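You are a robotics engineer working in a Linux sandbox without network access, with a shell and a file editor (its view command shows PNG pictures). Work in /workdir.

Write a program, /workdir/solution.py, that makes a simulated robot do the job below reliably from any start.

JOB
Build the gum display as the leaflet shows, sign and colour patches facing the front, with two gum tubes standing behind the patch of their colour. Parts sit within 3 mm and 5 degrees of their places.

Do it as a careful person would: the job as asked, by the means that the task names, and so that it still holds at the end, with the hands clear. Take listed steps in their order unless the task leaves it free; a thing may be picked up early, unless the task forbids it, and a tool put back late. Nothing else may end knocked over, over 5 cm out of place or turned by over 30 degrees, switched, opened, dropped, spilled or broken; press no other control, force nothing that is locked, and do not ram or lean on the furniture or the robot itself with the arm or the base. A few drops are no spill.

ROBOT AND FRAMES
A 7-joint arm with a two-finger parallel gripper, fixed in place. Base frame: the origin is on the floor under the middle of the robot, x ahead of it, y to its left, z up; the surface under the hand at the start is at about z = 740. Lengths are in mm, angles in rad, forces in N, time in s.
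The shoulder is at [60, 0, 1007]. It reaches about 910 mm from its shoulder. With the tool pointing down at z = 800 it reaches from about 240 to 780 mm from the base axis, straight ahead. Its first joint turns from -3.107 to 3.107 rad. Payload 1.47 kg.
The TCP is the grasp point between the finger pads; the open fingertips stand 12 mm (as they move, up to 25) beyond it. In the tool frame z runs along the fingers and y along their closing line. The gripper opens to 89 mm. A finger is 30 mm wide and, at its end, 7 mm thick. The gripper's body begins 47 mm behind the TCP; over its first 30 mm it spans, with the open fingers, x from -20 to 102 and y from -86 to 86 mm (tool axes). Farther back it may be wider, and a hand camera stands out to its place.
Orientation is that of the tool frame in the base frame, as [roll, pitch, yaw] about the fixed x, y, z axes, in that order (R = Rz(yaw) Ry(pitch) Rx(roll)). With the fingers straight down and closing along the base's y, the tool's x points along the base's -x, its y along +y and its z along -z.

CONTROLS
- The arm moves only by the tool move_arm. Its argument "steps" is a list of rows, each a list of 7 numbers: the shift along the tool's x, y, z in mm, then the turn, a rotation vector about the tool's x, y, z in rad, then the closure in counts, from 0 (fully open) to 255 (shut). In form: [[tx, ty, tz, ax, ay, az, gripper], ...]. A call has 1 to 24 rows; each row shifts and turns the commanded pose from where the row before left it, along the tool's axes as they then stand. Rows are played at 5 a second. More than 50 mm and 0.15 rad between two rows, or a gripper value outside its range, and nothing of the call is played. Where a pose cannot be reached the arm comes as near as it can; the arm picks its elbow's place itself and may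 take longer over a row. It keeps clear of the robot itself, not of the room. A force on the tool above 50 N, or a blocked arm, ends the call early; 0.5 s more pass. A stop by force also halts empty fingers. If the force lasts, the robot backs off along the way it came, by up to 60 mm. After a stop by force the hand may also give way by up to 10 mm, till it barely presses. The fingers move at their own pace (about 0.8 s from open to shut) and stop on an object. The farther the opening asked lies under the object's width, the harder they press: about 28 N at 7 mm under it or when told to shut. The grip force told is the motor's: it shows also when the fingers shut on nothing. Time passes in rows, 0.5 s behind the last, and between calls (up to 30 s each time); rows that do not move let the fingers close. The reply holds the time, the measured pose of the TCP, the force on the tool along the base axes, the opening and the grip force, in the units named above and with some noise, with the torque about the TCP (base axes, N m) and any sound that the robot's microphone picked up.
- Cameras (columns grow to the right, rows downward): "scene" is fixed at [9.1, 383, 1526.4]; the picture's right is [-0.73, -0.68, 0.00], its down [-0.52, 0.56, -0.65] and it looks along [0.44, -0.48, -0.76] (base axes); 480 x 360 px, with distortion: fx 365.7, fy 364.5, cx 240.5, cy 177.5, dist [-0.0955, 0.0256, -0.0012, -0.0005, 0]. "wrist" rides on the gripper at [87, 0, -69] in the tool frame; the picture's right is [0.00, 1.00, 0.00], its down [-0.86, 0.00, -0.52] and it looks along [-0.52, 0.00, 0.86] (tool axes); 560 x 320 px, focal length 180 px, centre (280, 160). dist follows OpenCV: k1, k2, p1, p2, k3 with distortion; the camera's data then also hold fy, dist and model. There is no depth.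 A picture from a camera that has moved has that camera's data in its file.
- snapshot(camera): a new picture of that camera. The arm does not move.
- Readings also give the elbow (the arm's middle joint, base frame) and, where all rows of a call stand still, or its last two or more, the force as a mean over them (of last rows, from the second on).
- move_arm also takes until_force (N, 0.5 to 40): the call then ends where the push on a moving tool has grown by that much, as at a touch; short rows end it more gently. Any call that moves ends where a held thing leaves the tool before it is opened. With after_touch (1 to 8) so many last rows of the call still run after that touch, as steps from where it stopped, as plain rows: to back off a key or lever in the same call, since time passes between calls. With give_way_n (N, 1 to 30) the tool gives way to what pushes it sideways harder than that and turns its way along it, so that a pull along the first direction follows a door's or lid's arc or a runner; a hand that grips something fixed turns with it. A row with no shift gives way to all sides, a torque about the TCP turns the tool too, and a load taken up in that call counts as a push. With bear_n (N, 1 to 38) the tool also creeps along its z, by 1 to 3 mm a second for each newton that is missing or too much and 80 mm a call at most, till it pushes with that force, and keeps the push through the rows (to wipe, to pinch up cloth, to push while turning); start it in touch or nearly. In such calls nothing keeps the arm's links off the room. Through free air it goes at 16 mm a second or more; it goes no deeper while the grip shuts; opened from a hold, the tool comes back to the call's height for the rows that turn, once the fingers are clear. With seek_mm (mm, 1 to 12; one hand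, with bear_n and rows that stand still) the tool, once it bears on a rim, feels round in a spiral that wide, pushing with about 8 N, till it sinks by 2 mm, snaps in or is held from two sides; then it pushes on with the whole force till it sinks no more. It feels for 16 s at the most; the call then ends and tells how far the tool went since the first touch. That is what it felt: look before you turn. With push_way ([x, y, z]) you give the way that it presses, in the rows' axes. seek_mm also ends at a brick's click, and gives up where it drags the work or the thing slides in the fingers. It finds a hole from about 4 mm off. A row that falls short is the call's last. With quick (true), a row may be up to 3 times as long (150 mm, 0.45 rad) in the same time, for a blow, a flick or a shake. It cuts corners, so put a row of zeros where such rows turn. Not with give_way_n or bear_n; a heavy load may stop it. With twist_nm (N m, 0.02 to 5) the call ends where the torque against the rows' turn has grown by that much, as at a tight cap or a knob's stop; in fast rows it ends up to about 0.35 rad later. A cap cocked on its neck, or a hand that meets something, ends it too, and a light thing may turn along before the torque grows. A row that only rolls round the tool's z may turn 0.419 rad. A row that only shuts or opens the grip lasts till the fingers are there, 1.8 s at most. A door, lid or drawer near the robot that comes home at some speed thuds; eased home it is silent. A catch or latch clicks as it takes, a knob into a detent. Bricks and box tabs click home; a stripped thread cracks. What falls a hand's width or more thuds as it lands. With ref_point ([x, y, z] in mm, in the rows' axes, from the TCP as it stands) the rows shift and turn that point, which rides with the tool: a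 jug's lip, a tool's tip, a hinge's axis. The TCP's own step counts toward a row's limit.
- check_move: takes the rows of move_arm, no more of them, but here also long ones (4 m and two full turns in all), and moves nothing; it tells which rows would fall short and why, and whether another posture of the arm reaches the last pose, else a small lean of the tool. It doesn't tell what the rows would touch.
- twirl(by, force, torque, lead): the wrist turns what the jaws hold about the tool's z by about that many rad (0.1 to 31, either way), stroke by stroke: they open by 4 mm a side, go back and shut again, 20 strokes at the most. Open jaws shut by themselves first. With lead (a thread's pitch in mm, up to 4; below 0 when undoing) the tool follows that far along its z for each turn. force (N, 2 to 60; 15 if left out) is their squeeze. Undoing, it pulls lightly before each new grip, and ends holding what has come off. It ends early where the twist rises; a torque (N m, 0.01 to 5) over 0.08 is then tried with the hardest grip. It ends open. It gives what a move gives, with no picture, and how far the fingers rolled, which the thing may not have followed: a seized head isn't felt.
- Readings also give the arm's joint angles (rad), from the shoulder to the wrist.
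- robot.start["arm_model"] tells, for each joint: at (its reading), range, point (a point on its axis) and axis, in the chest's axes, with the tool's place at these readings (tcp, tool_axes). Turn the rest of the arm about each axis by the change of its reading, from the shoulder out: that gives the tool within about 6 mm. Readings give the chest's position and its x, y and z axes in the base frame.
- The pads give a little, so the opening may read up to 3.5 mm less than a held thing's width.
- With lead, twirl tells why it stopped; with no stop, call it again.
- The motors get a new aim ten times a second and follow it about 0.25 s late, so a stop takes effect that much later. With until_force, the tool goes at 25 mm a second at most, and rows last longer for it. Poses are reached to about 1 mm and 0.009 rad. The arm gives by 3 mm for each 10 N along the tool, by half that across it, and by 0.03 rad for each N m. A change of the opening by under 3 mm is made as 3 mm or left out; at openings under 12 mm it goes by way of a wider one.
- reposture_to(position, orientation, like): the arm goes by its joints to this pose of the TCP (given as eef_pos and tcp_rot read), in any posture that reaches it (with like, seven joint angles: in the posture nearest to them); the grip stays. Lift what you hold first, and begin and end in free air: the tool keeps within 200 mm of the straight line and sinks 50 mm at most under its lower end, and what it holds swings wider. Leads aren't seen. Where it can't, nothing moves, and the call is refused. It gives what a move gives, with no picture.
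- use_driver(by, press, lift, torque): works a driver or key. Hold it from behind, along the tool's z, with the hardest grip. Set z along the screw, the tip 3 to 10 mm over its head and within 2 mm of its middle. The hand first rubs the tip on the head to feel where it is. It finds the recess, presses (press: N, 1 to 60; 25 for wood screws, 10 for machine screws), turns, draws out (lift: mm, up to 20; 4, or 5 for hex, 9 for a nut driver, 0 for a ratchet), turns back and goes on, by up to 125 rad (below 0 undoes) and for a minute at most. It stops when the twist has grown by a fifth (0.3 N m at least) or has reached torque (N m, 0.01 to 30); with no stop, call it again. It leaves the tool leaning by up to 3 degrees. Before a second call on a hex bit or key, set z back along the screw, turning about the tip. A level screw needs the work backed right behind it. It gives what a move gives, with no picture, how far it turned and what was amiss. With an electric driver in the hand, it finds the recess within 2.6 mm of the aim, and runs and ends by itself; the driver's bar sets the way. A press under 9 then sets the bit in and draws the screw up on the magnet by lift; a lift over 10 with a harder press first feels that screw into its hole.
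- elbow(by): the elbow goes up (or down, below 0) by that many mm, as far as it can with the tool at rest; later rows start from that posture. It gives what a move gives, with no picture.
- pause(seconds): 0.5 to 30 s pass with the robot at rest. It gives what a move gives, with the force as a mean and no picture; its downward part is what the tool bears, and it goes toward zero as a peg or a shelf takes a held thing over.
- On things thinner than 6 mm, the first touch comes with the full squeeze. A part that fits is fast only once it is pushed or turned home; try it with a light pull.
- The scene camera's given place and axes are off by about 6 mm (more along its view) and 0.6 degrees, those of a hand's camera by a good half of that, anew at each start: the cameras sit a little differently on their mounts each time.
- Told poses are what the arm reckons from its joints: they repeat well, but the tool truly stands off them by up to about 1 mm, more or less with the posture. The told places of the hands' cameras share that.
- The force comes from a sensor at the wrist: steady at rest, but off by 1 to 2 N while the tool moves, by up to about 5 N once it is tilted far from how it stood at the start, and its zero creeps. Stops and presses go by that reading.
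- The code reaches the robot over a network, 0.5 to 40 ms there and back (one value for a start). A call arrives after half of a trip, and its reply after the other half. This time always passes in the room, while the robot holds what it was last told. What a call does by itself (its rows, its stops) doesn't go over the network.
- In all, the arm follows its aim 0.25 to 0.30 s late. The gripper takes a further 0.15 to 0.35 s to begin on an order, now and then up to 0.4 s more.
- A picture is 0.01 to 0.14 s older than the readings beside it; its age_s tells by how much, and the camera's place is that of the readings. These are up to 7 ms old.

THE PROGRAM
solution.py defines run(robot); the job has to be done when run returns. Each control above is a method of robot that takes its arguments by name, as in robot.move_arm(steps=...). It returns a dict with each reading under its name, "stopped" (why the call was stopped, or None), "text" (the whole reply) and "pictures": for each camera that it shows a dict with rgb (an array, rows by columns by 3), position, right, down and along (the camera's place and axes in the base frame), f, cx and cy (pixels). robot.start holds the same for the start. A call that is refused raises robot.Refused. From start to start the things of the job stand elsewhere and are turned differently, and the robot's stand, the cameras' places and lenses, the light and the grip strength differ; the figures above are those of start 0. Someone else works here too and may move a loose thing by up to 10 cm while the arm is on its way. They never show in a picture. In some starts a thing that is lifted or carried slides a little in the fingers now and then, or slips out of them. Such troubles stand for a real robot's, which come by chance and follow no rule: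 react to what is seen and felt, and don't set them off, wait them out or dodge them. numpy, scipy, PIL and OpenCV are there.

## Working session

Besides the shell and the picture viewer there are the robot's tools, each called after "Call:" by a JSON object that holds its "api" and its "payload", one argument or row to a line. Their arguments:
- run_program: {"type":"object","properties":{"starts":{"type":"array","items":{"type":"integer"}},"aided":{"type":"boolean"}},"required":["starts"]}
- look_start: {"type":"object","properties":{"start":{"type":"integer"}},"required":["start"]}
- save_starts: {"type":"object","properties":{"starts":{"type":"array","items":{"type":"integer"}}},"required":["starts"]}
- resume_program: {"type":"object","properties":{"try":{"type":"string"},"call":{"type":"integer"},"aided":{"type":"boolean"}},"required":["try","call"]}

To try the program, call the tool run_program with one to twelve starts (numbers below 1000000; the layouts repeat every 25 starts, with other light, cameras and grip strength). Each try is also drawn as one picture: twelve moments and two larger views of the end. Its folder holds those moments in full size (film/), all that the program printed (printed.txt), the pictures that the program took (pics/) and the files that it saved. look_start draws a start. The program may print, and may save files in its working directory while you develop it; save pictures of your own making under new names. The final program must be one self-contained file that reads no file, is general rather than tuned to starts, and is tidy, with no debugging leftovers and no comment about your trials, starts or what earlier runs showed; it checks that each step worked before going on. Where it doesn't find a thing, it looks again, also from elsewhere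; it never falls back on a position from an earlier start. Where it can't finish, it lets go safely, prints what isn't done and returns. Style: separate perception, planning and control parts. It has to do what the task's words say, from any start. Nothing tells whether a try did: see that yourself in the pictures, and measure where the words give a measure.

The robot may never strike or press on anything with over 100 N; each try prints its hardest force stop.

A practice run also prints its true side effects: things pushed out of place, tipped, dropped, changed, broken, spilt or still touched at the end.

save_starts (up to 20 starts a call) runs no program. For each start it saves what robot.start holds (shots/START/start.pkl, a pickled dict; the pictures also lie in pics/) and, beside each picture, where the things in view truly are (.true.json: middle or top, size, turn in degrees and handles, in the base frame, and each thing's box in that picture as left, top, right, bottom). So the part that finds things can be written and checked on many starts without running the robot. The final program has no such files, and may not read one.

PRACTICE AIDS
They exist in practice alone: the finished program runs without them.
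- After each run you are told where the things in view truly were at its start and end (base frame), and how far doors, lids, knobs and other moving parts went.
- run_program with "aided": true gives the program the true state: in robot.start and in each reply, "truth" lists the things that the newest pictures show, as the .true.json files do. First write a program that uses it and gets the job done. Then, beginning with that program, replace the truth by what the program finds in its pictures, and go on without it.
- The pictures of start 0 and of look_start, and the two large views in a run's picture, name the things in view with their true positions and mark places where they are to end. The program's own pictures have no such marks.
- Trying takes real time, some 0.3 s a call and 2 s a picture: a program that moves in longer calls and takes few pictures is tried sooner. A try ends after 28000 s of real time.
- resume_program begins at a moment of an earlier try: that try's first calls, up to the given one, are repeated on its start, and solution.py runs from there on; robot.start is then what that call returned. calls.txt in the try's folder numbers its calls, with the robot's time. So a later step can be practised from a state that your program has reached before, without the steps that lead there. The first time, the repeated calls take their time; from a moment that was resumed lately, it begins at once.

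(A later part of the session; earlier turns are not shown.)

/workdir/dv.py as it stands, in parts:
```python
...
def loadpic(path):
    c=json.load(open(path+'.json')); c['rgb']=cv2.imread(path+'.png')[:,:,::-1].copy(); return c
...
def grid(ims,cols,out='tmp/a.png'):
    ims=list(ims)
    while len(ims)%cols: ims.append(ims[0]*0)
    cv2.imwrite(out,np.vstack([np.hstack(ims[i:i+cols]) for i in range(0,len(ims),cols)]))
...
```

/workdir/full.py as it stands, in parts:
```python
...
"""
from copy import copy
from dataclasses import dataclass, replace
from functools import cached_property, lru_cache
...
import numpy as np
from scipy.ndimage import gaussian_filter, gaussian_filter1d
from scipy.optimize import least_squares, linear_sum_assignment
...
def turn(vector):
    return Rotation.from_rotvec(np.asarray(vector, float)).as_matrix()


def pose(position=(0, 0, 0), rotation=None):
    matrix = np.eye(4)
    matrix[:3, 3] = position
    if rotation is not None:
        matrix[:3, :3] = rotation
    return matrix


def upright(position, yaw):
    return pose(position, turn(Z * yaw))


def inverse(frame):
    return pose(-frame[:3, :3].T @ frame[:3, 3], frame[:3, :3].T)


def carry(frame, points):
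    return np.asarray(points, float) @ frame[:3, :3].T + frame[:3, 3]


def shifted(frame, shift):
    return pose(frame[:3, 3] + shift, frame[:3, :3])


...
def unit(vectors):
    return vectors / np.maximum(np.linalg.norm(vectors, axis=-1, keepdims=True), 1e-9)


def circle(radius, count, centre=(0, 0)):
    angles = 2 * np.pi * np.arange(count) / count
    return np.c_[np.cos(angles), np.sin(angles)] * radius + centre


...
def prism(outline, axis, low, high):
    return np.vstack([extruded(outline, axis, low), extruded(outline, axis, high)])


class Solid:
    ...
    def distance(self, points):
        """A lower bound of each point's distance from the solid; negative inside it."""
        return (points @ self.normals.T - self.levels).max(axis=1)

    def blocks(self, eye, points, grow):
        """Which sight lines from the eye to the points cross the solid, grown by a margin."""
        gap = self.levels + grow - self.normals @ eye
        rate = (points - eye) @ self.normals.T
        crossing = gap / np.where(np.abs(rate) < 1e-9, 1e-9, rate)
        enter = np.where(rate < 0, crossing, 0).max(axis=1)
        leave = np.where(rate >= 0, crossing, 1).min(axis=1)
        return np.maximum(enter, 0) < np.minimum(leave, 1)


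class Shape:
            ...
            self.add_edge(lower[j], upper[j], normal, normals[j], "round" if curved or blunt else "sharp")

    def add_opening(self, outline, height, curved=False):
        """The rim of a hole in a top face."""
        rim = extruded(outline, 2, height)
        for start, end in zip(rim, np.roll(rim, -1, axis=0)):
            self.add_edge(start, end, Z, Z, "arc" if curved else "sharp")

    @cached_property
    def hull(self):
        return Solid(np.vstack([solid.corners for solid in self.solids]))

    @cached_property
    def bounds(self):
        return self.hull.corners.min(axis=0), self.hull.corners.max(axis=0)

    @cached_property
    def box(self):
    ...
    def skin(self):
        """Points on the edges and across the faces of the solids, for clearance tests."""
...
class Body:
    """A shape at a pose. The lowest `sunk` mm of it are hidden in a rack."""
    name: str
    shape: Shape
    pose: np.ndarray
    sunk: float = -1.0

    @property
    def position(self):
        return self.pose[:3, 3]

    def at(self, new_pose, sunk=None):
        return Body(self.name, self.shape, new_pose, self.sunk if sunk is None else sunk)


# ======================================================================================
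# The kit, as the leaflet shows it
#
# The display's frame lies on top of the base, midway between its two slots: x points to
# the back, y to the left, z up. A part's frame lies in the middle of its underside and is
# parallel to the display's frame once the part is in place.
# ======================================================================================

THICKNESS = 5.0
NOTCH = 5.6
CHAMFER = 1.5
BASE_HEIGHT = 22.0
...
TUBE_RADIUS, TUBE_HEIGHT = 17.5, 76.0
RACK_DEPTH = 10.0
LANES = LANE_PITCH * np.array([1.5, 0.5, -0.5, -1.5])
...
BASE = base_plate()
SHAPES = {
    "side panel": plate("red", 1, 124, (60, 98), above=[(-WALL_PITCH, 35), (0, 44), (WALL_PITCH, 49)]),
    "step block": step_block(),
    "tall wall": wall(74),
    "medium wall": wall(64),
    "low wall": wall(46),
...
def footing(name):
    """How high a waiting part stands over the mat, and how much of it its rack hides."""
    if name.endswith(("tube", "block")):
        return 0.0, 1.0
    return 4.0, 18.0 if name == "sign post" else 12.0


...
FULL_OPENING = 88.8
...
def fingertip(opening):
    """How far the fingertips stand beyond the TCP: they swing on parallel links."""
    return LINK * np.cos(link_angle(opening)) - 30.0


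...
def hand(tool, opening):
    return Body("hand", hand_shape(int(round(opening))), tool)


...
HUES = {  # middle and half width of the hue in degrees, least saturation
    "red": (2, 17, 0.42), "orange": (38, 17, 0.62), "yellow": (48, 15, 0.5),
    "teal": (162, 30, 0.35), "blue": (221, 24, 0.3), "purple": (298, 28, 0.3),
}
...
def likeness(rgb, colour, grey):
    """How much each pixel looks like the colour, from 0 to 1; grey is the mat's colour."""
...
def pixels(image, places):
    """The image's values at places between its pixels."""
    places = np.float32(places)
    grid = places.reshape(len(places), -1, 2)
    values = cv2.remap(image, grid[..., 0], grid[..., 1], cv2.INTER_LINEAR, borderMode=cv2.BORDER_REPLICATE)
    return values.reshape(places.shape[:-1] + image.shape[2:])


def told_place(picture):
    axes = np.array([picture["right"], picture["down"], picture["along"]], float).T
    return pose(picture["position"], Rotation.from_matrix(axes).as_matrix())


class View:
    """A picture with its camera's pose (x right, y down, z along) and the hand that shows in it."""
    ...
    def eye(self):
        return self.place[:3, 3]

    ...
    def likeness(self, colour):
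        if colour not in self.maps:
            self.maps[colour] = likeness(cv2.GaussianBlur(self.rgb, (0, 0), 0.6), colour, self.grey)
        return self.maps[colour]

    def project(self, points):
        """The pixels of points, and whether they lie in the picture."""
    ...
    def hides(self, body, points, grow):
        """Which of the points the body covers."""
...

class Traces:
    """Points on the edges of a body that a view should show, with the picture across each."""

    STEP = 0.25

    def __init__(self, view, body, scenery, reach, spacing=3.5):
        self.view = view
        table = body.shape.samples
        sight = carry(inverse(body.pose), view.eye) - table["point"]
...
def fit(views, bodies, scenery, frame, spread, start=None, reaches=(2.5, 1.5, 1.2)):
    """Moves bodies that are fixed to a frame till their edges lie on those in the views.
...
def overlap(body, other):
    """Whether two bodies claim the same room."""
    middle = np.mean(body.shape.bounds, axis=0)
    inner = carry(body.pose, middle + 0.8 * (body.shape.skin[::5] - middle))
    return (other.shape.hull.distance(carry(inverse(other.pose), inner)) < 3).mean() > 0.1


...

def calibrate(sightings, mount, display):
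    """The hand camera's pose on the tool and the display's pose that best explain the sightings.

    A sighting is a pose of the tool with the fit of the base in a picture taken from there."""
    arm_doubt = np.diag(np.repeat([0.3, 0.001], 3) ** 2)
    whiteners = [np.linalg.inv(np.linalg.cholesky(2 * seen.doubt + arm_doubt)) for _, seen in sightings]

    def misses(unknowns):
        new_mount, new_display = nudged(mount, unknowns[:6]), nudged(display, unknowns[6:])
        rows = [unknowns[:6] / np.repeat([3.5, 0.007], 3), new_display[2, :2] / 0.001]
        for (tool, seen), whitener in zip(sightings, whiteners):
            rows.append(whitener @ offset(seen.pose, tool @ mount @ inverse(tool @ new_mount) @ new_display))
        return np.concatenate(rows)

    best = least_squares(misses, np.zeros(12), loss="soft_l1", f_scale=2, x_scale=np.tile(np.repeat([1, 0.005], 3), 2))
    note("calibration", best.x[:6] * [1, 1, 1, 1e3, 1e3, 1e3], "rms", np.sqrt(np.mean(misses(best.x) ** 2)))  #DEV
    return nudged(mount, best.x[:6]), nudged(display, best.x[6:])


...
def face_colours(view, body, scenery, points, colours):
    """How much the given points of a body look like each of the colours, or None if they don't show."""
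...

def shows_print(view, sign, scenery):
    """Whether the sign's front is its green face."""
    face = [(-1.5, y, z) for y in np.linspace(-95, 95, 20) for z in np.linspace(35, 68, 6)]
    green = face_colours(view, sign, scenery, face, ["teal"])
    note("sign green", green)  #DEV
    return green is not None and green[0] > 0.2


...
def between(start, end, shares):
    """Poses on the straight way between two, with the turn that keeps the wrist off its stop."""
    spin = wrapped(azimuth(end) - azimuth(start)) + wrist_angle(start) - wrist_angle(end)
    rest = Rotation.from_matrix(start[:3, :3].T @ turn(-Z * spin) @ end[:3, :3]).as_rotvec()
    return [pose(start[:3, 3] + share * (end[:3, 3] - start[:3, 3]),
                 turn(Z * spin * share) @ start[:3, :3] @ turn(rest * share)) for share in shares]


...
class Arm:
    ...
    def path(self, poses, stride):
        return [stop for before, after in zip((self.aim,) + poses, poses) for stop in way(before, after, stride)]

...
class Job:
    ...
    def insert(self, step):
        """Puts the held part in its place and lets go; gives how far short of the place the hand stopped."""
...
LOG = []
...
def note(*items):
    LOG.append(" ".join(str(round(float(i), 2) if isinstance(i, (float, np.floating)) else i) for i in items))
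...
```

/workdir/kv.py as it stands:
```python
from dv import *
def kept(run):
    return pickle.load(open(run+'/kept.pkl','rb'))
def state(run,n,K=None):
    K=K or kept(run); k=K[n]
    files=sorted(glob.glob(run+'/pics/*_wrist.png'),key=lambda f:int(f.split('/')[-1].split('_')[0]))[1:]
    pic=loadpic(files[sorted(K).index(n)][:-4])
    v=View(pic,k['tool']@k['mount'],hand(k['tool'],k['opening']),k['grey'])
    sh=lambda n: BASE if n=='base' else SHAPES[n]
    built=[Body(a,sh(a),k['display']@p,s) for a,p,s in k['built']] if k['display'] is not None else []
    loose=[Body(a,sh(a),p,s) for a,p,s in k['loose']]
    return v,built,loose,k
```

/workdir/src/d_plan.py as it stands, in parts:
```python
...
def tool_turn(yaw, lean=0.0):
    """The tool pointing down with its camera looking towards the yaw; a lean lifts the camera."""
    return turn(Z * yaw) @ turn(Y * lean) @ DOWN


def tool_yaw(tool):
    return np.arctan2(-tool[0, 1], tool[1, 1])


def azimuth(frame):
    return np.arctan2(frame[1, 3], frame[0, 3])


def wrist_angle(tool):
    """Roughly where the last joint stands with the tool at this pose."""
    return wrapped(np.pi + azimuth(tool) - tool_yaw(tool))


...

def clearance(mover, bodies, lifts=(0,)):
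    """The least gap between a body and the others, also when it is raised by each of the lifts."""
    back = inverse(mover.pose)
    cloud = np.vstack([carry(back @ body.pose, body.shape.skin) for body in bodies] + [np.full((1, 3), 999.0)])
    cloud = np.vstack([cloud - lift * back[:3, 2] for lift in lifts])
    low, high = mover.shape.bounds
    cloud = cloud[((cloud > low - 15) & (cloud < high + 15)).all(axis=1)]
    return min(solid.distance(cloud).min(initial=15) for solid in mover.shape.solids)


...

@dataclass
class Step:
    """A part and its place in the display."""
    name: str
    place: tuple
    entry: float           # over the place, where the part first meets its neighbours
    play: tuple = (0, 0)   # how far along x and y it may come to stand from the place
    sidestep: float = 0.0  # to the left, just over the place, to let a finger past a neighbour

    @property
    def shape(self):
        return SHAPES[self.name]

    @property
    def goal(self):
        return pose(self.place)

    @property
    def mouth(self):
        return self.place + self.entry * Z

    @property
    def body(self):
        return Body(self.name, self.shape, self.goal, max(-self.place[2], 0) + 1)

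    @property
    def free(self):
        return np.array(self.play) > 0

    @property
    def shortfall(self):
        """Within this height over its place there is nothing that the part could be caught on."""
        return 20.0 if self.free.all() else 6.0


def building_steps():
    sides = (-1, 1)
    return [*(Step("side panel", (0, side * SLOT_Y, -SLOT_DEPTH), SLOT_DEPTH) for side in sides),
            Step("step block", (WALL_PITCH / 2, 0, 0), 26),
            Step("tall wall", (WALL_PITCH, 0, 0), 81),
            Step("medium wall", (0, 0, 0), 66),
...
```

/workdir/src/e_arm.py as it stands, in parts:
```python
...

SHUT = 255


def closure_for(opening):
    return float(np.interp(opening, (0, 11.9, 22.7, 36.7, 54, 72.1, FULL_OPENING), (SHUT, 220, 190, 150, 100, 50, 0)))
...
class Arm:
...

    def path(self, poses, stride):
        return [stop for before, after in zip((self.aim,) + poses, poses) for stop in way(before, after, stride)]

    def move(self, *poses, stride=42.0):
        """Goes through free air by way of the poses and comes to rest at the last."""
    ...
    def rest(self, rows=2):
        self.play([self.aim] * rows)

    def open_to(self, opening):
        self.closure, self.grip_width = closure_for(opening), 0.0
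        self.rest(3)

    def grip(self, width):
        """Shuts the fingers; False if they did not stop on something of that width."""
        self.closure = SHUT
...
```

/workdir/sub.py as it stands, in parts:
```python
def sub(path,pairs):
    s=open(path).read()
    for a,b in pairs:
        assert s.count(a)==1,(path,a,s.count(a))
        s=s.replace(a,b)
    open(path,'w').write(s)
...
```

View /workdir/tmp/a.png

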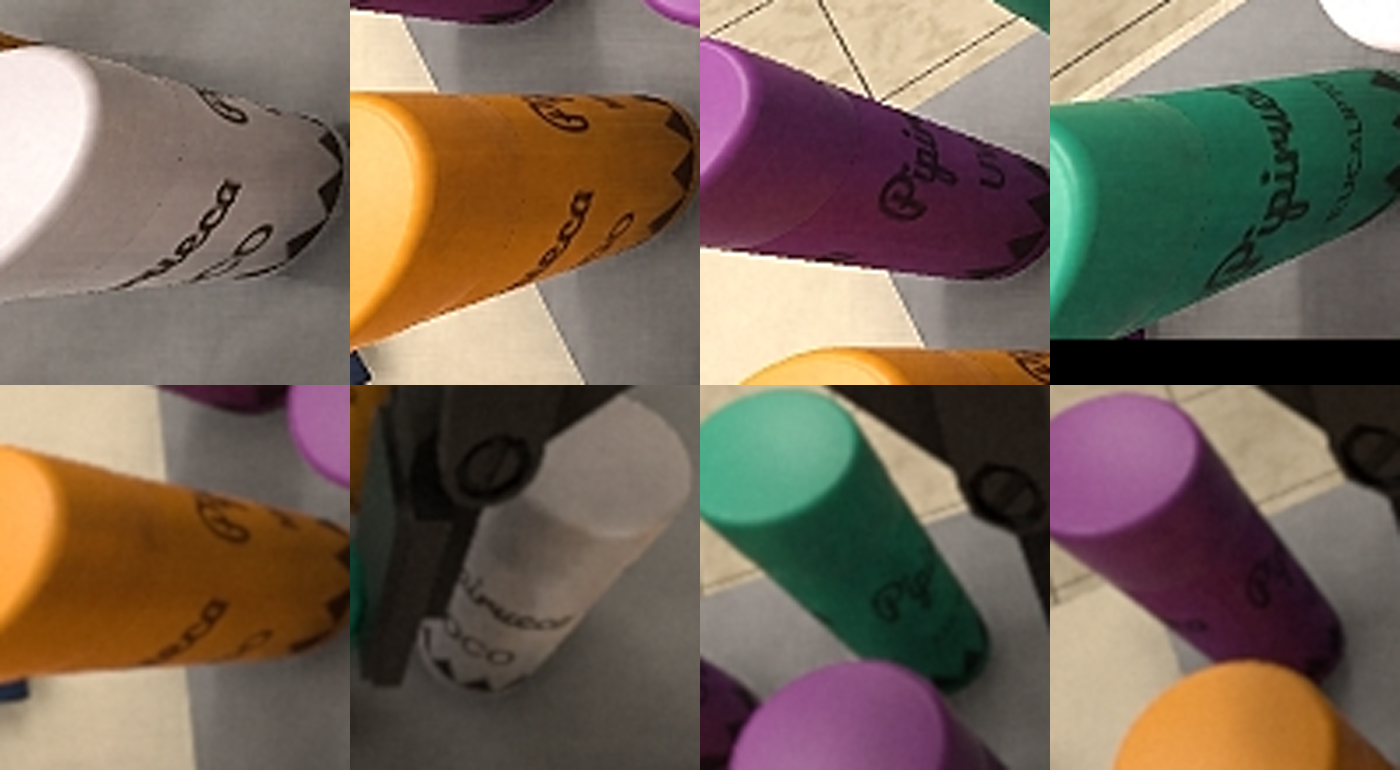

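```bash
cd /workdir && export OMP_NUM_THREADS=1 OPENBLAS_NUM_THREADS=1 && python - <<'E'
from kv import *
run='runs/024_start9'; K=kept(run); ks=sorted(K)
L=open(run+'/log.txt').read().split('=====')
b=[x for x in L if x.startswith(' header')][0]
import re
sn=[int(x) for x in re.findall(r'snap (\d+)',b)]; print(sn)
D=K[ks[-1]]['display']
def box(im,v,s,x0,x1,z1,y0,y1):
    P=carry(D,[(x0,y0,-22),(x0,y1,-22),(x1,y1,z1),(x1,y0,z1)])
    pts=np.vstack([np.linspace(P[i],P[(i+1)%4],40) for i in range(4)])
    p,ok=v.project(pts)
    for q in p[ok]: cv2.circle(im,tuple(np.int32(q*s)),2,(0,0,255),-1)
ims=[]
for n in (sn[0],sn[-1]):
    v,_,_,_=state(run,n,K); im=cv2.resize(np.uint8(v.rgb[:,:,::-1]),None,fx=1.6,fy=1.6,interpolation=cv2.INTER_CUBIC); box(im,v,1.6,170,290,200,-170,170); ims.append(im[::-1,::-1].copy())
sc=loadpic(sorted(glob.glob(run+'/pics/*_scene.png'))[0][:-4]); v=View(sc,told_place(sc))
im=cv2.resize(np.uint8(v.rgb[:,:,::-1]),None,fx=1.866,fy=1.866,interpolation=cv2.INTER_CUBIC); box(im,v,1.866,170,290,200,-170,170)
ims.append(im[:512,:896])
n=ks[4]; v,_,_,_=state(run,n,K) ; im=cv2.resize(np.uint8(v.rgb[:,:,::-1]),None,fx=1.6,fy=1.6,interpolation=cv2.INTER_CUBIC); box(im,v,1.6,170,290,200,-170,170); ims.append(im[::-1,::-1].copy())
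grid(ims,2)
E
```

```text
[375, 378, 382, 387, 401]
```

View /workdir/tmp/a.png

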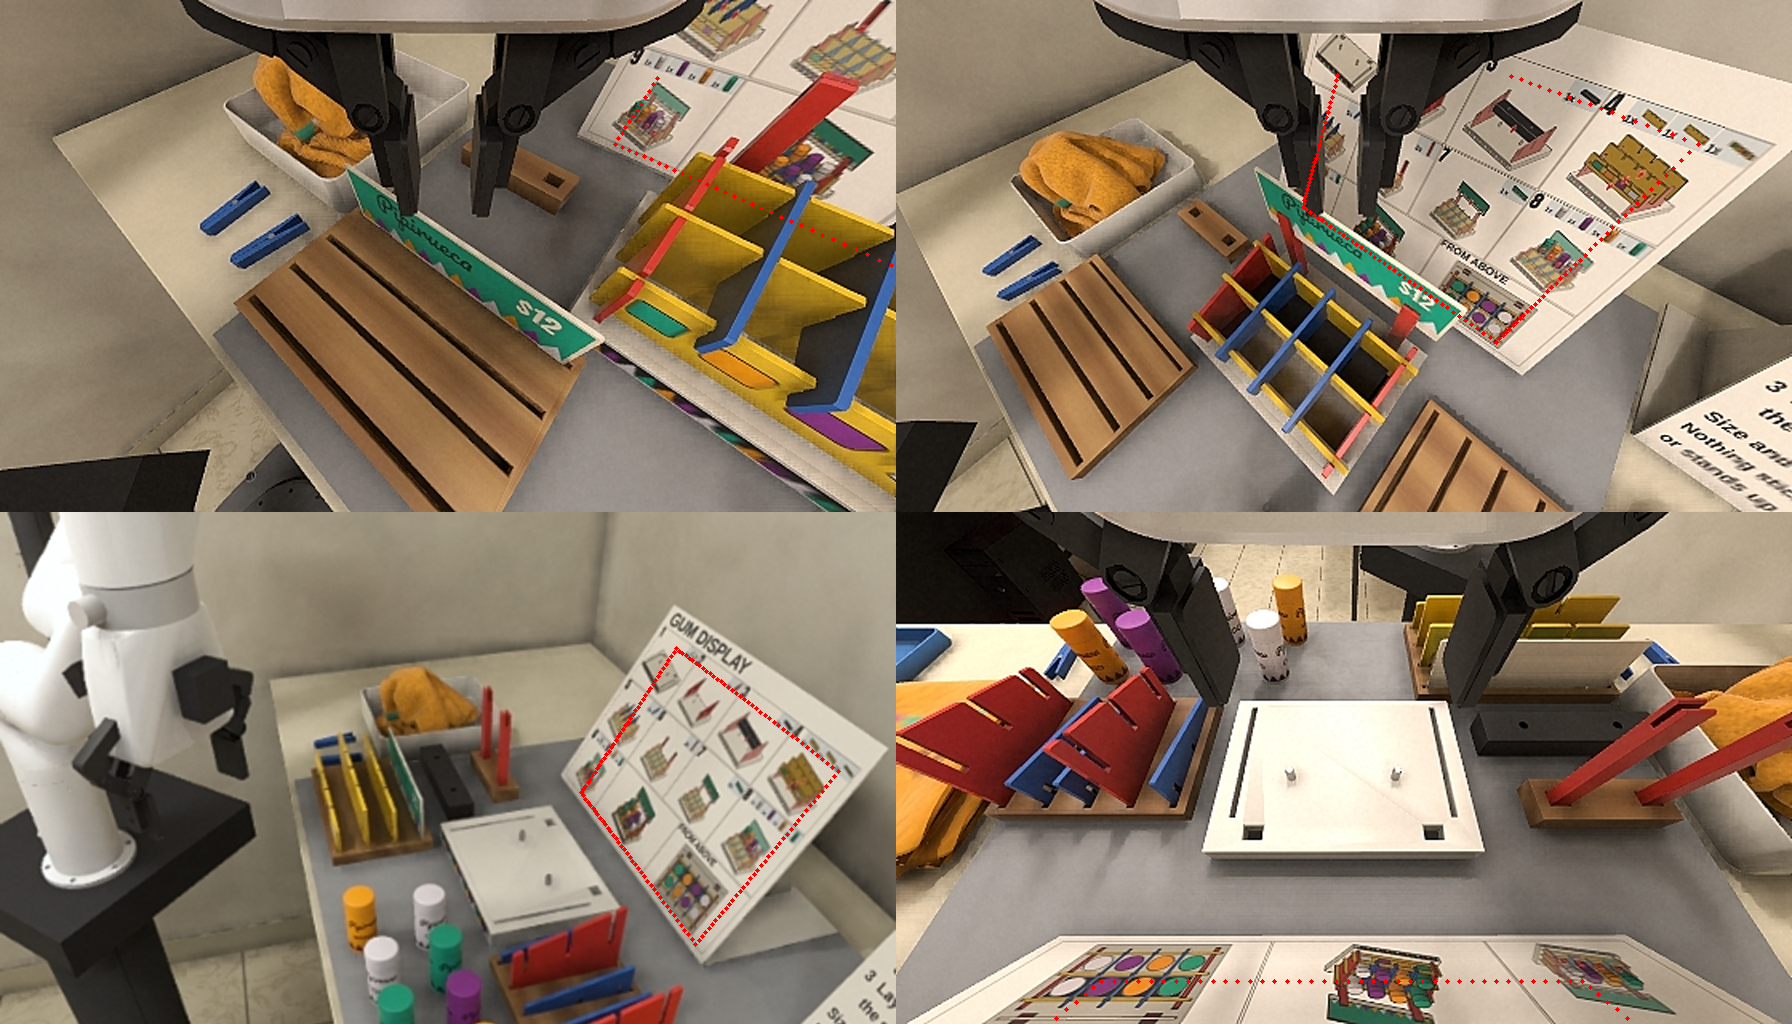

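```bash
cd /workdir && cp -r src tmp/src_024 && cat > tmp/ed1.py <<'E'
import sys; sys.path.insert(0,'/workdir')
from sub import *
sub('src/a_model.py',[
('RACK_DEPTH = 10.0','RACK_DEPTH = 12.0'),
('''    def blocks(self, eye, points, grow):''','''    def span(self, points, direction):
        """How far along the direction the line through each point enters and leaves the solid."""
        rate = self.normals @ direction
        rate = np.where(np.abs(rate) < 1e-6, 1e-6, rate)
        crossing = (self.levels - points @ self.normals.T) / rate
        return crossing[:, rate < 0].max(axis=1), crossing[:, rate > 0].min(axis=1)

    def blocks(self, eye, points, grow):'''),
('''    @cached_property
    def box(self):''','''    @property
    def middle(self):
        return np.mean(self.bounds, axis=0)

    @property
    def size(self):
        return self.bounds[1] - self.bounds[0]

    def turned(self, vector):
        """The pose that turns the shape about its middle."""
        return pose(self.middle, turn(vector)) @ pose(-self.middle)

    @cached_property
    def box(self):'''),
('''    def at(self, new_pose, sunk=None):
        return Body(self.name, self.shape, new_pose, self.sunk if sunk is None else sunk)
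''','''    @property
    def kind(self):
        return self.name.split()[-1]

    @property
    def centre(self):
        return carry(self.pose, self.shape.middle)

    @property
    def corners(self):
        return carry(self.pose, self.shape.hull.corners)

    @property
    def stands(self):
        return self.pose[2, 2] > 0.97

    def at(self, new_pose):
        return replace(self, pose=new_pose)
'''),
('''    return 4.0, 18.0 if name == "sign post" else 12.0''','''    return 4.0, 18.0 if name == "sign post" else RACK_DEPTH + 1'''),
])
between('src/b_edges.py','''    @cached_property
    def open_pixels''','class Traces','''    def covered(self, bodies, margin):
        """1 where the picture shows one of the bodies or lies within that many pixels of one."""
        mask = np.zeros(self.rgb.shape[:2], np.float32)
        for body in bodies:
            for solid in body.shape.solids:
                corners = carry(body.pose, solid.corners)
                if ((corners - self.eye) @ self.place[:3, 2]).min() > 10:
                    outline = np.int32(np.clip(self.project(corners)[0], -3000, 3000))
                    cv2.fillConvexPoly(mask, cv2.convexHull(outline), 1)
        return cv2.dilate(mask, np.ones((2 * margin + 1,) * 2, np.uint8))

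    @cached_property
    def open_pixels(self):
        """1 where the picture shows something else than the hand."""
        return 1 - self.covered([self.hand] * bool(self.hand), 6)


''')
sub('src/c_find.py',[
('''    middle = np.mean(body.shape.bounds, axis=0)
    inner = carry(body.pose, middle + 0.8 * (body.shape.skin[::5] - middle))''','''    inner = carry(body.pose, 0.2 * body.shape.middle + 0.8 * body.shape.skin[::5])'''),
('''def calibrate(''','''class Haze:
    """The room round a point, with how well the views agree on colours that no known thing explains."""

    CELL, RADIUS, HEIGHT = 3.0, 210.0, 230.0

    def __init__(self, views, colours, known, floor_point):
        self.corner = floor_point - (self.RADIUS, self.RADIUS, 3 * self.CELL)
        counts = np.int32(np.array([2 * self.RADIUS, 2 * self.RADIUS, self.HEIGHT]) / self.CELL)
        points = np.moveaxis(np.indices(counts), 0, -1) * self.CELL + self.corner
        sums = 0
        for view in views:
            like = np.max([view.likeness(colour) for colour in colours], axis=0)
            alike = view.covered([body for body in known if body.shape.colour in colours], 2)
            cover = view.covered([body for body in known if body.shape is not BASE], 1)
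            say = view.open_pixels * (1 - alike) * np.maximum(1 - cover, like)
            places, inside = view.project(points)
            sums = sums + inside[..., None] * pixels(np.dstack([say * like, say]), places)
        self.density = np.pad(((sums[..., 0] / np.maximum(sums[..., 1], 2)) ** 3)[1:-1, 1:-1, 3:-1],
                              ((1, 1), (1, 1), (3, 1)))

    def scores(self, probes, places, rotations):
        """For each pose, how much denser the haze is at the probes' first half than at their second."""
        cells = (probes @ rotations.as_matrix().transpose(0, 2, 1) + places[:, None] - self.corner) / self.CELL
        values = map_coordinates(self.density, np.moveaxis(cells, -1, 0), order=1)
        return values @ np.repeat([2, -2], len(probes) // 2) / len(probes)

    def candidates(self, shape, count, chains=300):
        """The likeliest poses of the shape, by many random climbs from where the haze is dense."""
        random, cells = np.random.default_rng(0), np.argwhere(self.density > 0.5)
        if not len(cells):
            return []
        table = shape.samples
        rows = random.choice(len(table["point"]), 90)
        points, outward = table["point"][rows] - shape.middle, unit(table["face"] + table["other_face"])[rows]
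        probes = np.vstack([points - 3 * outward, points + 8 * outward])
        flips = Rotation.from_rotvec(np.pi * np.vstack([np.zeros((12, 3)), np.eye(3), np.eye(3)[shape.size.argmax()] / 2]))
        places = random.choice(cells, 40 * chains) * self.CELL + self.corner
        rotations = Rotation.from_quat(random.normal(size=(len(places), 4)))
        scores = self.scores(probes, places, rotations)
        best = np.argsort(-scores)[:chains]
        places, rotations, scores = places[best], rotations[best], scores[best]
        for stride in np.geomspace(9, 0.7, 260):
            steps = random.normal(0, stride, (chains, 6)) * (random.random((chains, 6)) < 0.5)
            moves = places + rotations.apply(steps[:, :3])
            turns = rotations * flips[random.integers(len(flips), size=chains)] * Rotation.from_rotvec(steps[:, 3:] / 30)
            trials = self.scores(probes, moves, turns)
            better = trials > scores
            places[better], scores[better] = moves[better], trials[better]
            rotations = Rotation.from_quat(np.where(better[:, None], turns.as_quat(), rotations.as_quat()))
        poses = []
        for index in np.argsort(-scores):
            guess = pose(places[index], rotations[index].as_matrix()) @ pose(-shape.middle)
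            if len(poses) < count and scores[index] > 0.1 and not any(same_pose(shape, guess, other) for other in poses):
                poses.append(guess)
                note("    guess", places[index], guess[:3, 2], scores[index])  #DEV
        return poses


def same_pose(shape, frame, other):
    """Whether the shape looks much the same at both poses."""
    alike = np.diag(frame[:3, :3].T @ other[:3, :3])
    near = np.linalg.norm(carry(frame, shape.middle) - carry(other, shape.middle)) < 12
    return near and alike[2] > 0.95 and (not shape.period or (abs(alike[0]) if shape.period < 4 else alike[0]) > 0.95)


def settle(views, body, known):
    """The fit of a body that may lie in any way near its given pose."""
    spread = (5, 5, 5, 0.12, 0.12, 0.12 if body.shape.period else 1e-4)
    return fit(views, [body], known, body.pose @ pose(body.shape.middle), spread, reaches=(5, 3, 2, 1.5, 1.2))


def find_fallen(views, former, known, floor_point):
    """The part in whatever pose it has come to rest, or None; in doubt, the pose most like its former one."""
    shape, best, part = former.shape, 0.0, None
    colours = [shape.colour] + ["teal"] * (former.kind == "sign")
    for guess in Haze(views, colours, known, floor_point).candidates(shape, 8):
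        result = settle(views, Body(former.name, shape, guess), known)
        trial = Body(former.name, shape, result.pose @ pose(-shape.middle))
        merit = result.support * result.count * (1 + 0.04 * trial.pose[:3, 2] @ former.pose[:3, 2])
        note("    fallen", trial.centre, trial.pose[:3, 2], result.support, result.count, result.expected)  #DEV
        if result.support > 0.45 and result.count > 40 and merit > best:
            best, part = merit, trial
    if part and not shape.period and abs(part.pose[2, 2]) < 0.8:
        part.pose = lying_tube(views, part, known)
    return part


def lying_tube(views, tube, known):
    """The tube's pose with its y axis level, and its foot at the end that is printed dark."""
    axis = tube.pose[:3, 2]
    level = unit(np.cross(Z, axis))
    frame = pose(tube.position, np.c_[np.cross(level, axis), level, axis])
    arc = TUBE_RADIUS * np.array([(-np.cos(angle), np.sin(angle)) for angle in np.linspace(-0.9, 0.9, 13)])
    foot, cap = (carry(frame, prism(arc, 2, low, low + 3)) for low in (3, TUBE_HEIGHT - 6))
    contrast = 0.0
    for view in views:
        ends = [pixels(view.tones, view.project(end)[0]).mean(axis=1) for end in (foot, cap)]
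        hidden = np.any([view.hides(body, end, 1.0) for body in known + [view.hand] for end in (foot, cap)], axis=0)
        contrast += (ends[1] - ends[0]) @ ~hidden
    note("    tube ends", contrast)  #DEV
    return frame if contrast > 0 else frame @ tube.shape.turned(np.pi * X)


def calibrate('''),
])
between('src/c_find.py','def shows_print','','''def read_print(view, sign, scenery):
    """Whether the sign's print is "upright" or "inverted" by where its zigzag border is; None on its back."""
    middle, top = (face_colours(view, sign, scenery, [(-1.5, y, z) for y in range(-95, 96, 3) for z in band], ["teal"])
                   for band in ((22, 30, 42, 50), (62, 64, 66)))
    note("sign green", middle, top)  #DEV
    if middle is None or top is None or middle[0] < 0.2:
        return None
    return "upright" if top[0] > 0.6 * middle[0] else "inverted"


def slide_between(before, after, held):
    """How far a held body has slid down in the fingers from one view to the other, by the look of its top."""
    shape, axes = held.shape, np.eye(3)[:2]
    along, across = axes[np.argsort(np.abs(axes @ held.pose[1, :3]))]
    ticks = np.arange(-1, 1, 0.005) * (shape.size @ along / 2 + 6)
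    sides = np.linspace(-1, 1, 11) * min(shape.size @ across / 2 + 1.5, 6)
    grid = ticks[:, None, None] * along + sides[:, None] * across
    grid[..., 2] = shape.top(grid.reshape(-1, 3)).reshape(grid.shape[:2])
    slides = np.arange(0, 30, 0.25)
    places, shown = before.project(carry(before.hand.pose @ held.pose, grid) - slides[:, None, None, None] * Z)
    shown = (shown & shown[0]).all(axis=2)

    def features(view, spots):
        tones = pixels(view.tones, spots)[..., 3:8, :].mean(axis=-2)
        step = ticks[1] - ticks[0]
        slope = np.linalg.norm(gaussian_filter1d(tones, 0.6 / step, axis=1, order=1), axis=-1) / step
        slope = slope / (slope + 8)
        return shown * (slope - gaussian_filter1d(slope, 4 / step, axis=1)), pixels(view.likeness(shape.colour), spots)

    (old, old_colour), (new, new_colour) = features(before, places[:1]), features(after, places)
    match = (old * new).sum(axis=1) / np.sqrt((old ** 2).sum(axis=1) * (new ** 2).sum(axis=1) + 1e-6)
    change = (shown * ((new_colour - old_colour) ** 2).mean(axis=2)).sum(axis=1) / (shown.sum(axis=1) + 1)
    merit = match - 5 * change * (shape.colour in HUES) - 0.003 * slides
    note("   slide", slides[merit.argmax()], match[merit.argmax()], merit.max() - merit[0])  #DEV
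    return slides[merit.argmax()]
''')
sub('src/a_model.py',[('from copy import copy\n',''),('gaussian_filter, gaussian_filter1d','gaussian_filter, gaussian_filter1d, map_coordinates')])
E
python tmp/ed1.py && cat src/a_model.py src/b_edges.py src/c_find.py src/d_plan.py src/z_dev.py > full.py && export OMP_NUM_THREADS=1 OPENBLAS_NUM_THREADS=1 && cat > t_sl4.py <<'E'
from t_sl import *
for p in P:
    s=slide_between(p['a'],p['v'],p['held']); t=p['shift'][2]
    if abs(s-t)>1.3 or t>2: print(p['run'][4:],p['n'],p['name'],'true %.1f'%t,LOG[-1])
E
python t_sl4.py
cat > t_fa.py <<'E'
from kv import *
def go(run,ns,name,show=True):
    K=kept(run); S=[state(run,n,K) for n in ns]; V=[s[0] for s in S]; _,b,l,k=S[-1]
    pt=np.mean([v.eye for v in V],0); pt[2]=k['display'][2,3]-22
    t=time.time(); LOG.clear(); part=find_fallen(V,Body(name,SHAPES[name],pose()),b+l,pt)
    print(run,name,round(time.time()-t,1),'s'); print('\n'.join(LOG))
    print(' ->',part and (part.centre,np.degrees(np.arccos(part.pose[2,2]))),[(x['centre'],x['tilt']) for x in k['truth'] if x['name']==name])
if __name__=='__main__':
    go('runs/024_start16',[314,317,320,323],'lane divider')
    go('runs/024_start23',[255,258,261,264],'lane divider')
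    go('runs/024_start23',[388,391,394,397],'sign post')
E
python t_fa.py
```

```text
start16 214 low wall true 16.0    slide 15.25 0.46 0.87
start16 251 lane divider true 3.3    slide 0.0 0.48 0.0
start16 297 lane divider true 21.2    slide 22.0 0.43 1.55
start23 155 medium wall true 3.0    slide 2.5 0.56 0.52
start4 155 step block true 3.8    slide 4.0 0.81 0.62
start4 202 medium wall true 6.0    slide 6.25 0.63 0.92
start4 510 teal gum tube true 5.0    slide 6.25 0.74 1.64
start9 71 side panel true 5.0    slide 5.75 0.16 0.46
runs/024_start16 lane divider 2.8 s
    guess [ 476.83 -419.27  757.82] [ 0.1  -0.86 -0.51] 0.74
    guess [ 475.14 -409.28  764.61] [0.1  0.87 0.49] 0.72
    guess [ 475.86 -420.02  765.32] [ 0.04 -0.84  0.54] 0.72
    guess [ 477.35 -420.79  768.03] [ 0.11 -0.99  0.12] 0.67
    guess [ 475.4  -410.02  760.42] [ 0.12  0.81 -0.58] 0.67
    guess [ 475.14 -413.02  768.7 ] [0.07 0.59 0.8 ] 0.66
    guess [ 475.73 -420.08  768.51] [ 0.   -0.44  0.9 ] 0.66
    guess [ 474.59 -423.27  771.52] [0.01 0.04 1.  ] 0.65
    fallen [ 476.86 -420.65  765.73] [ 0.1  -0.99 -0.09] 0.97 259 263
    fallen [ 476.73 -408.61  769.23] [0.09 0.98 0.18] 0.65 177 259
    fallen [ 476.84 -420.64  768.79] [ 0.1  -0.98  0.16] 0.92 253 273
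    fallen [ 476.79 -420.73  767.81] [ 0.1  -0.99  0.1 ] 0.97 233 239
    fallen [ 477.02 -407.58  768.21] [ 0.08  0.92 -0.39] 0.47 126 196
    fallen [ 477.03 -409.29  774.05] [0.08 0.92 0.38] 0.45 109 202
    fallen [ 476.78 -420.12  772.77] [ 0.1  -0.93  0.36] 0.83 146 172
    fallen [ 472.97 -423.81  758.96] [ 0.17 -0.49  0.85] 0.36 98 251
 -> (array([ 476.86, -420.65,  765.73]), np.float64(95.2704947295079)) [([495.0, -98.0, 825.0], 0), ([495.0, -145.0, 825.0], 0), ([477.0, -421.0, 767.0], 90)]
runs/024_start23 lane divider 2.8 s
    guess [631.8  228.54 844.32] [-0.69 -0.72 -0.08] 0.52
    guess [611.01 219.84 798.48] [ 0.23  0.54 -0.81] 0.52
    guess [630.33 227.27 844.17] [0.65 0.6  0.47] 0.51
    guess [609.08 209.52 823.59] [-0.42 -0.65  0.63] 0.5
    guess [615.14 227.84 784.3 ] [-0.14 -0.08  0.99] 0.49
    guess [618.05 230.32 774.23] [ 0.23  0.2  -0.95] 0.49
    guess [637.92 252.4  791.03] [-0.68 -0.59 -0.43] 0.48
    guess [608.24 216.6  798.35] [ 0.54  0.71 -0.45] 0.48
    fallen [629.48 224.12 851.44] [-0.76 -0.65 -0.05] 0.32 54 139
    fallen [612.74 222.64 804.36] [ 0.17  0.51 -0.85] 0.27 91 231
    fallen [629.98 226.2  854.34] [0.61 0.63 0.48] 0.3 94 284
    fallen [610.71 214.47 823.98] [-0.47 -0.7   0.53] 0.24 54 165
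    fallen [615.09 228.13 785.  ] [-0.08 -0.07  0.99] 0.87 228 245
    fallen [620.38 233.43 772.76] [ 0.21  0.21 -0.95] 0.38 142 210
    fallen [639.14 254.56 801.94] [-0.67 -0.6  -0.44] 0.26 81 222
    fallen [610.28 219.41 805.22] [ 0.48  0.7  -0.52] 0.32 87 203
 -> (array([615.09, 228.13, 785.  ]), np.float64(6.029433605120379)) [([419.0, 422.0, 825.0], 0), ([615.0, 228.0, 783.0], 6), ([631.0, 192.0, 777.0], 0)]
runs/024_start23 sign post 2.9 s
    guess [350.89 555.85 822.16] [ 0.   -0.02  1.  ] 0.72
    guess [352.15 554.95 820.98] [-0.02 -0.02  1.  ] 0.66
    guess [351.73 555.32 822.03] [-0. -0.  1.] 0.65
    guess [351.14 554.72 834.27] [ 0.01 -0.01  1.  ] 0.64
    guess [350.92 555.29 845.43] [ 0. -0. -1.] 0.63
    guess [351.16 555.9  827.94] [ 0.02 -0.   -1.  ] 0.63
    guess [351.21 555.01 810.08] [-0.01  0.    1.  ] 0.62
    guess [352.2  555.6  831.89] [ 0.    0.01 -1.  ] 0.62
    fallen [350.48 555.23 821.99] [-0.  0.  1.] 0.9 132 140
    fallen [350.93 555.83 822.74] [ 0.01 -0.01  1.  ] 0.45 83 183
    fallen [350.55 555.2  821.61] [-0.  0.  1.] 0.88 133 145
    fallen [350.55 555.19 829.32] [-0.01 -0.01  1.  ] 0.66 117 165
    fallen [350.61 555.31 836.05] [ 0.    0.01 -1.  ] 0.58 101 162
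    fallen [350.48 555.21 821.5 ] [-0. -0. -1.] 0.82 118 139
    fallen [350.56 555.12 811.07] [-0.02 -0.04  1.  ] 0.57 71 120
    fallen [350.57 555.21 827.22] [ 0.  0. -1.] 0.72 112 148
 -> (array([350.48, 555.23, 821.99]), np.float64(0.17743647378717525)) [([293.0, 612.0, 820.0], 0), ([350.0, 555.0, 820.0], 0)]
```

```bash
cd /workdir && cat > tmp/ed2.py <<'E'
import sys; sys.path.insert(0,'/workdir')
from sub import *
P='src/d_plan.py'
between(P,'def clearance(','@dataclass\nclass Step','''def way_out(tool):
    """The most upward direction that runs between the fingers."""
    return unit(Z - tool[2, 1] * tool[:3, 1])


def clearance(mover, bodies, shifts=((0, 0, 0),)):
    """The least gap between a body and the others, when it is moved by each of the shifts."""
    back = inverse(mover.pose)
    cloud = np.vstack([carry(back @ body.pose, body.shape.skin) for body in bodies] + [np.full((1, 3), 999.0)])
    cloud = np.vstack([cloud - back[:3, :3] @ shift for shift in shifts])
    low, high = mover.shape.bounds
    cloud = cloud[((cloud > low - 15) & (cloud < high + 15)).all(axis=1)]
    return min(solid.distance(cloud).min(initial=15) for solid in mover.shape.solids)


def clear_of_bench(tool, opening, display):
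    """Whether the hand keeps off the mat, and off the leaflet that leans back behind the display."""
    x, _, z = carry(inverse(display), hand(tool, opening).corners).T + [[0], [0], [BASE_HEIGHT]]
    return z.min() > 0 and z.max() > 170 and (x < 145 + 0.5 * z).all()


def route(start, end, load, bodies, floor):
    """Up, across and down, high enough for the load (bodies in the tool's frame) to pass over all."""
    corners = np.vstack([body.corners for body in load])
    hang = max(-(corners @ tool[2, :3]).min() for tool in between(start, end, np.linspace(0, 1, 7)))
    span = end[:2, 3] - start[:2, 3]
    for body in bodies:
        points = carry(body.pose, body.shape.skin[::7]) - [*start[:2, 3], 0]
        share = np.clip(points[:, :2] @ span / (span @ span + 1), 0, 1)
        if (np.linalg.norm(points[:, :2] - share[:, None] * span, axis=1) < 130).any():
            floor = max(floor, body.corners[:, 2].max())
    rises = [floor + 35 + hang - tool[2, 3] for tool in (start, end)]
    return [shifted(tool, Z * rise) for tool, rise in zip((start, end), rises) if rise > 1] + [end]


''')
sub(P,[
("    sidestep: float = 0.0  # to the left, just over the place, to let a finger past a neighbour","    sidestep: float = 0.0  # to the left of the place: where it is first set down, to leave a finger room"),
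])
between(P,'@dataclass\nclass Grip','','''@dataclass
class Grip:
    """The ways to take a standing part from above, best first."""
    axis: int       # of the part, along which the fingers close
    spots: tuple    # along the top: on a lopsided part to its back, else towards the camera's side
    depths: tuple   # of the fingertips under the top
    leans: tuple = (0.0, 0.15, -0.15, 0.3, -0.3, 0.45)
    rolls: tuple = (0.0,)  # a roll tips the hand towards one finger
    berth: float = 5.0     # between each finger and the part on the way to it
    gap: float = 5.0       # the same when it is let go


GRIPS = {
    "panel": Grip(1, (5, 24), (32, 26, 20)),
    "block": Grip(0, (0, 15, -15), (22, 16, 11), gap=4),
    "wall": Grip(0, (0, 24, -24), (30, 24, 18)),
    "divider": Grip(1, (24, -24), (26, 20, 15)),
    "post": Grip(1, (0,), (40, 30), gap=4),
    "sign": Grip(0, (45,), (34, 26, 20), gap=6),
    "tube": Grip(1, (0,), (20, 16, 13, 10), (0.2, 0.0, 0.35, 0.5), gap=1.8),
}
SLANTED = dict(leans=(0.0,), rolls=(0.2, -0.2, 0.3, -0.3, 0.4, -0.4))  # for a tight spot
SHALLOW = dict(depths=(7,), berth=2.0)  # only the thin fingertips go between neighbours
STAGE = pose((-25, 0, 0))  # a bare place on the base, before the walls go in


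@dataclass
class Grasp:
    part: Body
    hold: np.ndarray  # the tool's pose in the part's frame
    width: float
    depth: float
    berth: float = 5.0
    gap: float = 5.0

    @property
    def tool(self):
        return self.part.pose @ self.hold

    @property
    def opening(self):
        return self.width + 2 * self.berth

    @property
    def release(self):
        return self.width + 2 * self.gap


def top_grasps(part, grip):
    """The grip's ways to take the part, each with a cost."""
    width = part.shape.size[grip.axis]
    for picks in product(*map(enumerate, (grip.spots, grip.depths, grip.leans, grip.rolls, (0, np.pi)))):
        ranks, (along, depth, lean, roll, side) = zip(*picks)
        yaw = side + np.pi / 2 * (1 + grip.axis)
        spot = along * (X if part.shape.period > np.pi else tool_turn(yaw)[:, 0])
        spot[2] = part.shape.top(spot[None])[0] - depth
        hold = pose(spot, tool_turn(yaw, lean) @ turn(X * roll)) @ pose(-Z * fingertip(width))
        yield np.dot(ranks, (1.5, 1.2, 1, 0.5, 0.1)), Grasp(part, hold, width, depth, grip.berth, grip.gap)


def spun(grasp):
    """The grasp itself or, on a round part, the same grasp from all sides, each with a cost."""
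    part = grasp.part
    if part.shape.period:
        return [(0, grasp)]
    easiest = azimuth(part.pose) + np.pi - tool_yaw(grasp.tool)
    return [(0.3 * abs(spin), replace(grasp, part=part.at(part.pose @ upright((0, 0, 0), easiest + spin))))
            for spin in np.linspace(-2, 2, 9)]


def hand_room(tool, opening, bodies):
    """The room round the hand on its way down to the pose; none if the wrist can't turn so."""
    if abs(wrist_angle(tool)) > 2.5:
        return 0.0
    return clearance(hand(tool, opening), bodies, np.outer((0, 12, 30, 55, 85), way_out(tool)))


def crowding(room):
    return 0.7 * max(6 - room, 0)


def nearby(bodies, point, distance=260):
    return [body for body in bodies if np.linalg.norm(body.position[:2] - point[:2]) < distance]


def in_sight(tool, mount, bodies):
    """Whether the hand camera sees the place between the fingers."""
    eye, middle = (tool @ mount)[:3, 3], tool[None, :3, 3]
    return not any(body.shape.hull.blocks(carry(inverse(body.pose), eye), carry(inverse(body.pose), middle), 2)[0]
                   for body in bodies)


def roomy_grasps(part, grip, goal, others, mount):
    """The grasps that leave the hand room where the part stands and at its goal, best first."""
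    here, there = nearby(others, part.position), nearby(others, goal[:3, 3])
    options = []
    for cost, plain in top_grasps(part, grip):
        tool = goal @ plain.hold
        room = hand_room(tool, plain.release, there)
        if room < 1 or not in_sight(tool, mount, there) or clearance(hand(plain.tool, plain.opening), [part]) < 1.5:
            continue
        for spin_cost, grasp in spun(plain):
            other_room = hand_room(grasp.tool, grasp.opening, here)
            if other_room > 1:
                options.append((cost + spin_cost + crowding(room) + crowding(other_room), grasp))
                grasp.rooms = np.array([room, other_room])  #DEV
    return [grasp for _, grasp in sorted(options, key=lambda option: option[0])]


def side_grasp(part, spot, axes):
    """The deepest grasp through the spot that stays above the part's lowest point, with its area of contact."""
    hull = part.shape.hull
    depth = min(8 - hull.span(spot[None], axes[:, 2])[0][0], 30)
    tip = pose(spot + axes[:, 2] * (depth + hull.span(spot[None], axes[:, 2])[0][0]), axes)
    lowest = carry(part.pose @ tip, [(-15, 0, 0), (15, 0, 0)])[:, 2].min()
    excess = max(part.corners[:, 2].min() + 0.7 - lowest, 0) / -(part.pose @ tip)[2, 2]
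    tip = tip @ pose(-Z * excess)
    pad = carry(tip, [(x, 0, -z) for x in range(-15, 16) for z in range(36)])
    enter, leave = hull.span(pad, axes[:, 1])
    met = leave - enter > 2
    if met.sum() < 15 or leave[met].max() - enter[met].min() > FULL_OPENING - 8:
        return None, 0
    near, far = enter[met].min(), leave[met].max()
    hold = tip @ pose((0, (near + far) / 2, -fingertip(far - near)))
    return Grasp(part, hold, far - near, depth + 10, berth=min(5, (FULL_OPENING - far + near) / 2)), met.sum()


def side_grasps(part):
    """Ways to take a part that lies anyhow, across either of its short sides, each with a cost."""
    shape = part.shape
    first, second, length = np.eye(3)[np.argsort(shape.size)]
    for (closing, third), share, angle, side in product(((first, second), (second, first)), np.linspace(-1, 1, 5),
                                                        np.arange(24) * np.pi / 12, (-1, 1)):
        inward = np.cos(angle) * third + np.sin(angle) * length
        if part.pose[2, :3] @ inward < -0.55 and (shape.period or closing[1]):
            along = share * (shape.size @ length / 2 - 20)
            axes = np.c_[np.cross(side * closing, inward), side * closing, inward]
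            grasp, area = side_grasp(part, shape.middle + along * length, axes)
            if grasp:
                yield slant(grasp.tool) + (40 + 2 * abs(along)) / area, grasp


def slant(tool):
    return np.arccos(np.clip(-tool[2, 2], -1, 1)) ** 2


def turning_goals(part, homes):
    """Where to put a fallen part, each with a cost: upright in a home or, as a half-way stop, on its side there."""
    spins = np.arange(0, 2 * np.pi, np.pi if part.shape.period else np.pi / 4)
    pivot = np.eye(3)[GRIPS[part.kind].axis]
    for home, spin, quarter in product(homes, spins, (0, 1, -1)):
        body = part.at(home.pose @ upright((0, 0, 0), spin) @ part.shape.turned(pivot * quarter * np.pi / 2))
        if not quarter or abs(body.pose[2, :3] @ part.pose[2, :3]) < 0.7:
            rise = home.position[2] - body.corners[:, 2].min()
            yield 50 * abs(quarter) + np.linalg.norm(home.position - part.position) / 300, shifted(body.pose, Z * rise)


def turning_moves(part, homes, others, display):
    """Pairs of a grasp and a goal that bring a fallen part nearer to standing, best first."""
    goals = [(cost, goal) for cost, goal in turning_goals(part, homes)]
    options = []
    for cost, grasp in side_grasps(part):
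        if not clear_of_bench(grasp.tool, grasp.opening, display) or clearance(hand(grasp.tool, grasp.opening), [part]) < 2:
            continue
        room = hand_room(grasp.tool, grasp.opening, nearby(others, part.position))
        if room > 0.3:
            options += [(cost + 0.3 * crowding(room) + goal_cost + slant(goal @ grasp.hold), grasp, goal)
                        for goal_cost, goal in goals if (goal @ grasp.hold)[2, 2] < 0.05]
    for _, grasp, goal in sorted(options, key=lambda option: option[0]):
        tool = goal @ grasp.hold
        if clear_of_bench(tool, grasp.release, display) and hand_room(tool, grasp.release, nearby(others, goal[:3, 3], 350)) > 5:
            yield grasp, goal
''')
P='src/e_arm.py'
sub(P,[
('''    def path(self, poses, stride):''','''    def unwind(self):
        """Goes high over the bench and takes a plain posture there, with all joints far from their ends."""
        self.move(shifted(self.aim, Z * max(PARKING_LEVEL - self.aim[2, 3], 0)))
        angle = azimuth(self.aim)
        rotation = Rotation.from_matrix(tool_turn(angle + np.pi)).as_euler("xyz")
        self.reading = self.robot.reposture_to(position=[*map(float, turn(Z * angle) @ (420, 0, PARKING_LEVEL))],
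                                               orientation=[*map(float, rotation)], like=[float(angle), *PLAIN_POSTURE])
        note("unwound", self.reading["joint angles"], self.reading["stopped"])  #DEV
        self.aim = self.tool

    def path(self, poses, stride):'''),
('SHUT = 255\n','SHUT = 255\nPARKING_LEVEL = 1080.0\nPLAIN_POSTURE = (-0.3, 0.0, 2.0, 0.0, 1.4, 0.0)  # of all joints but the first\n'),
('''        self.rest(3)

    def grip(''','''        self.rest(3)
        note("   opened", opening, self.opening, np.array(self.reading["joint angles"]))  #DEV

    def grip('''),
])
E
python tmp/ed2.py; sed -n '/def find_display(self)/,/def measure/p' src/f_job.py >/dev/null; echo ok
```

```text
ok
```

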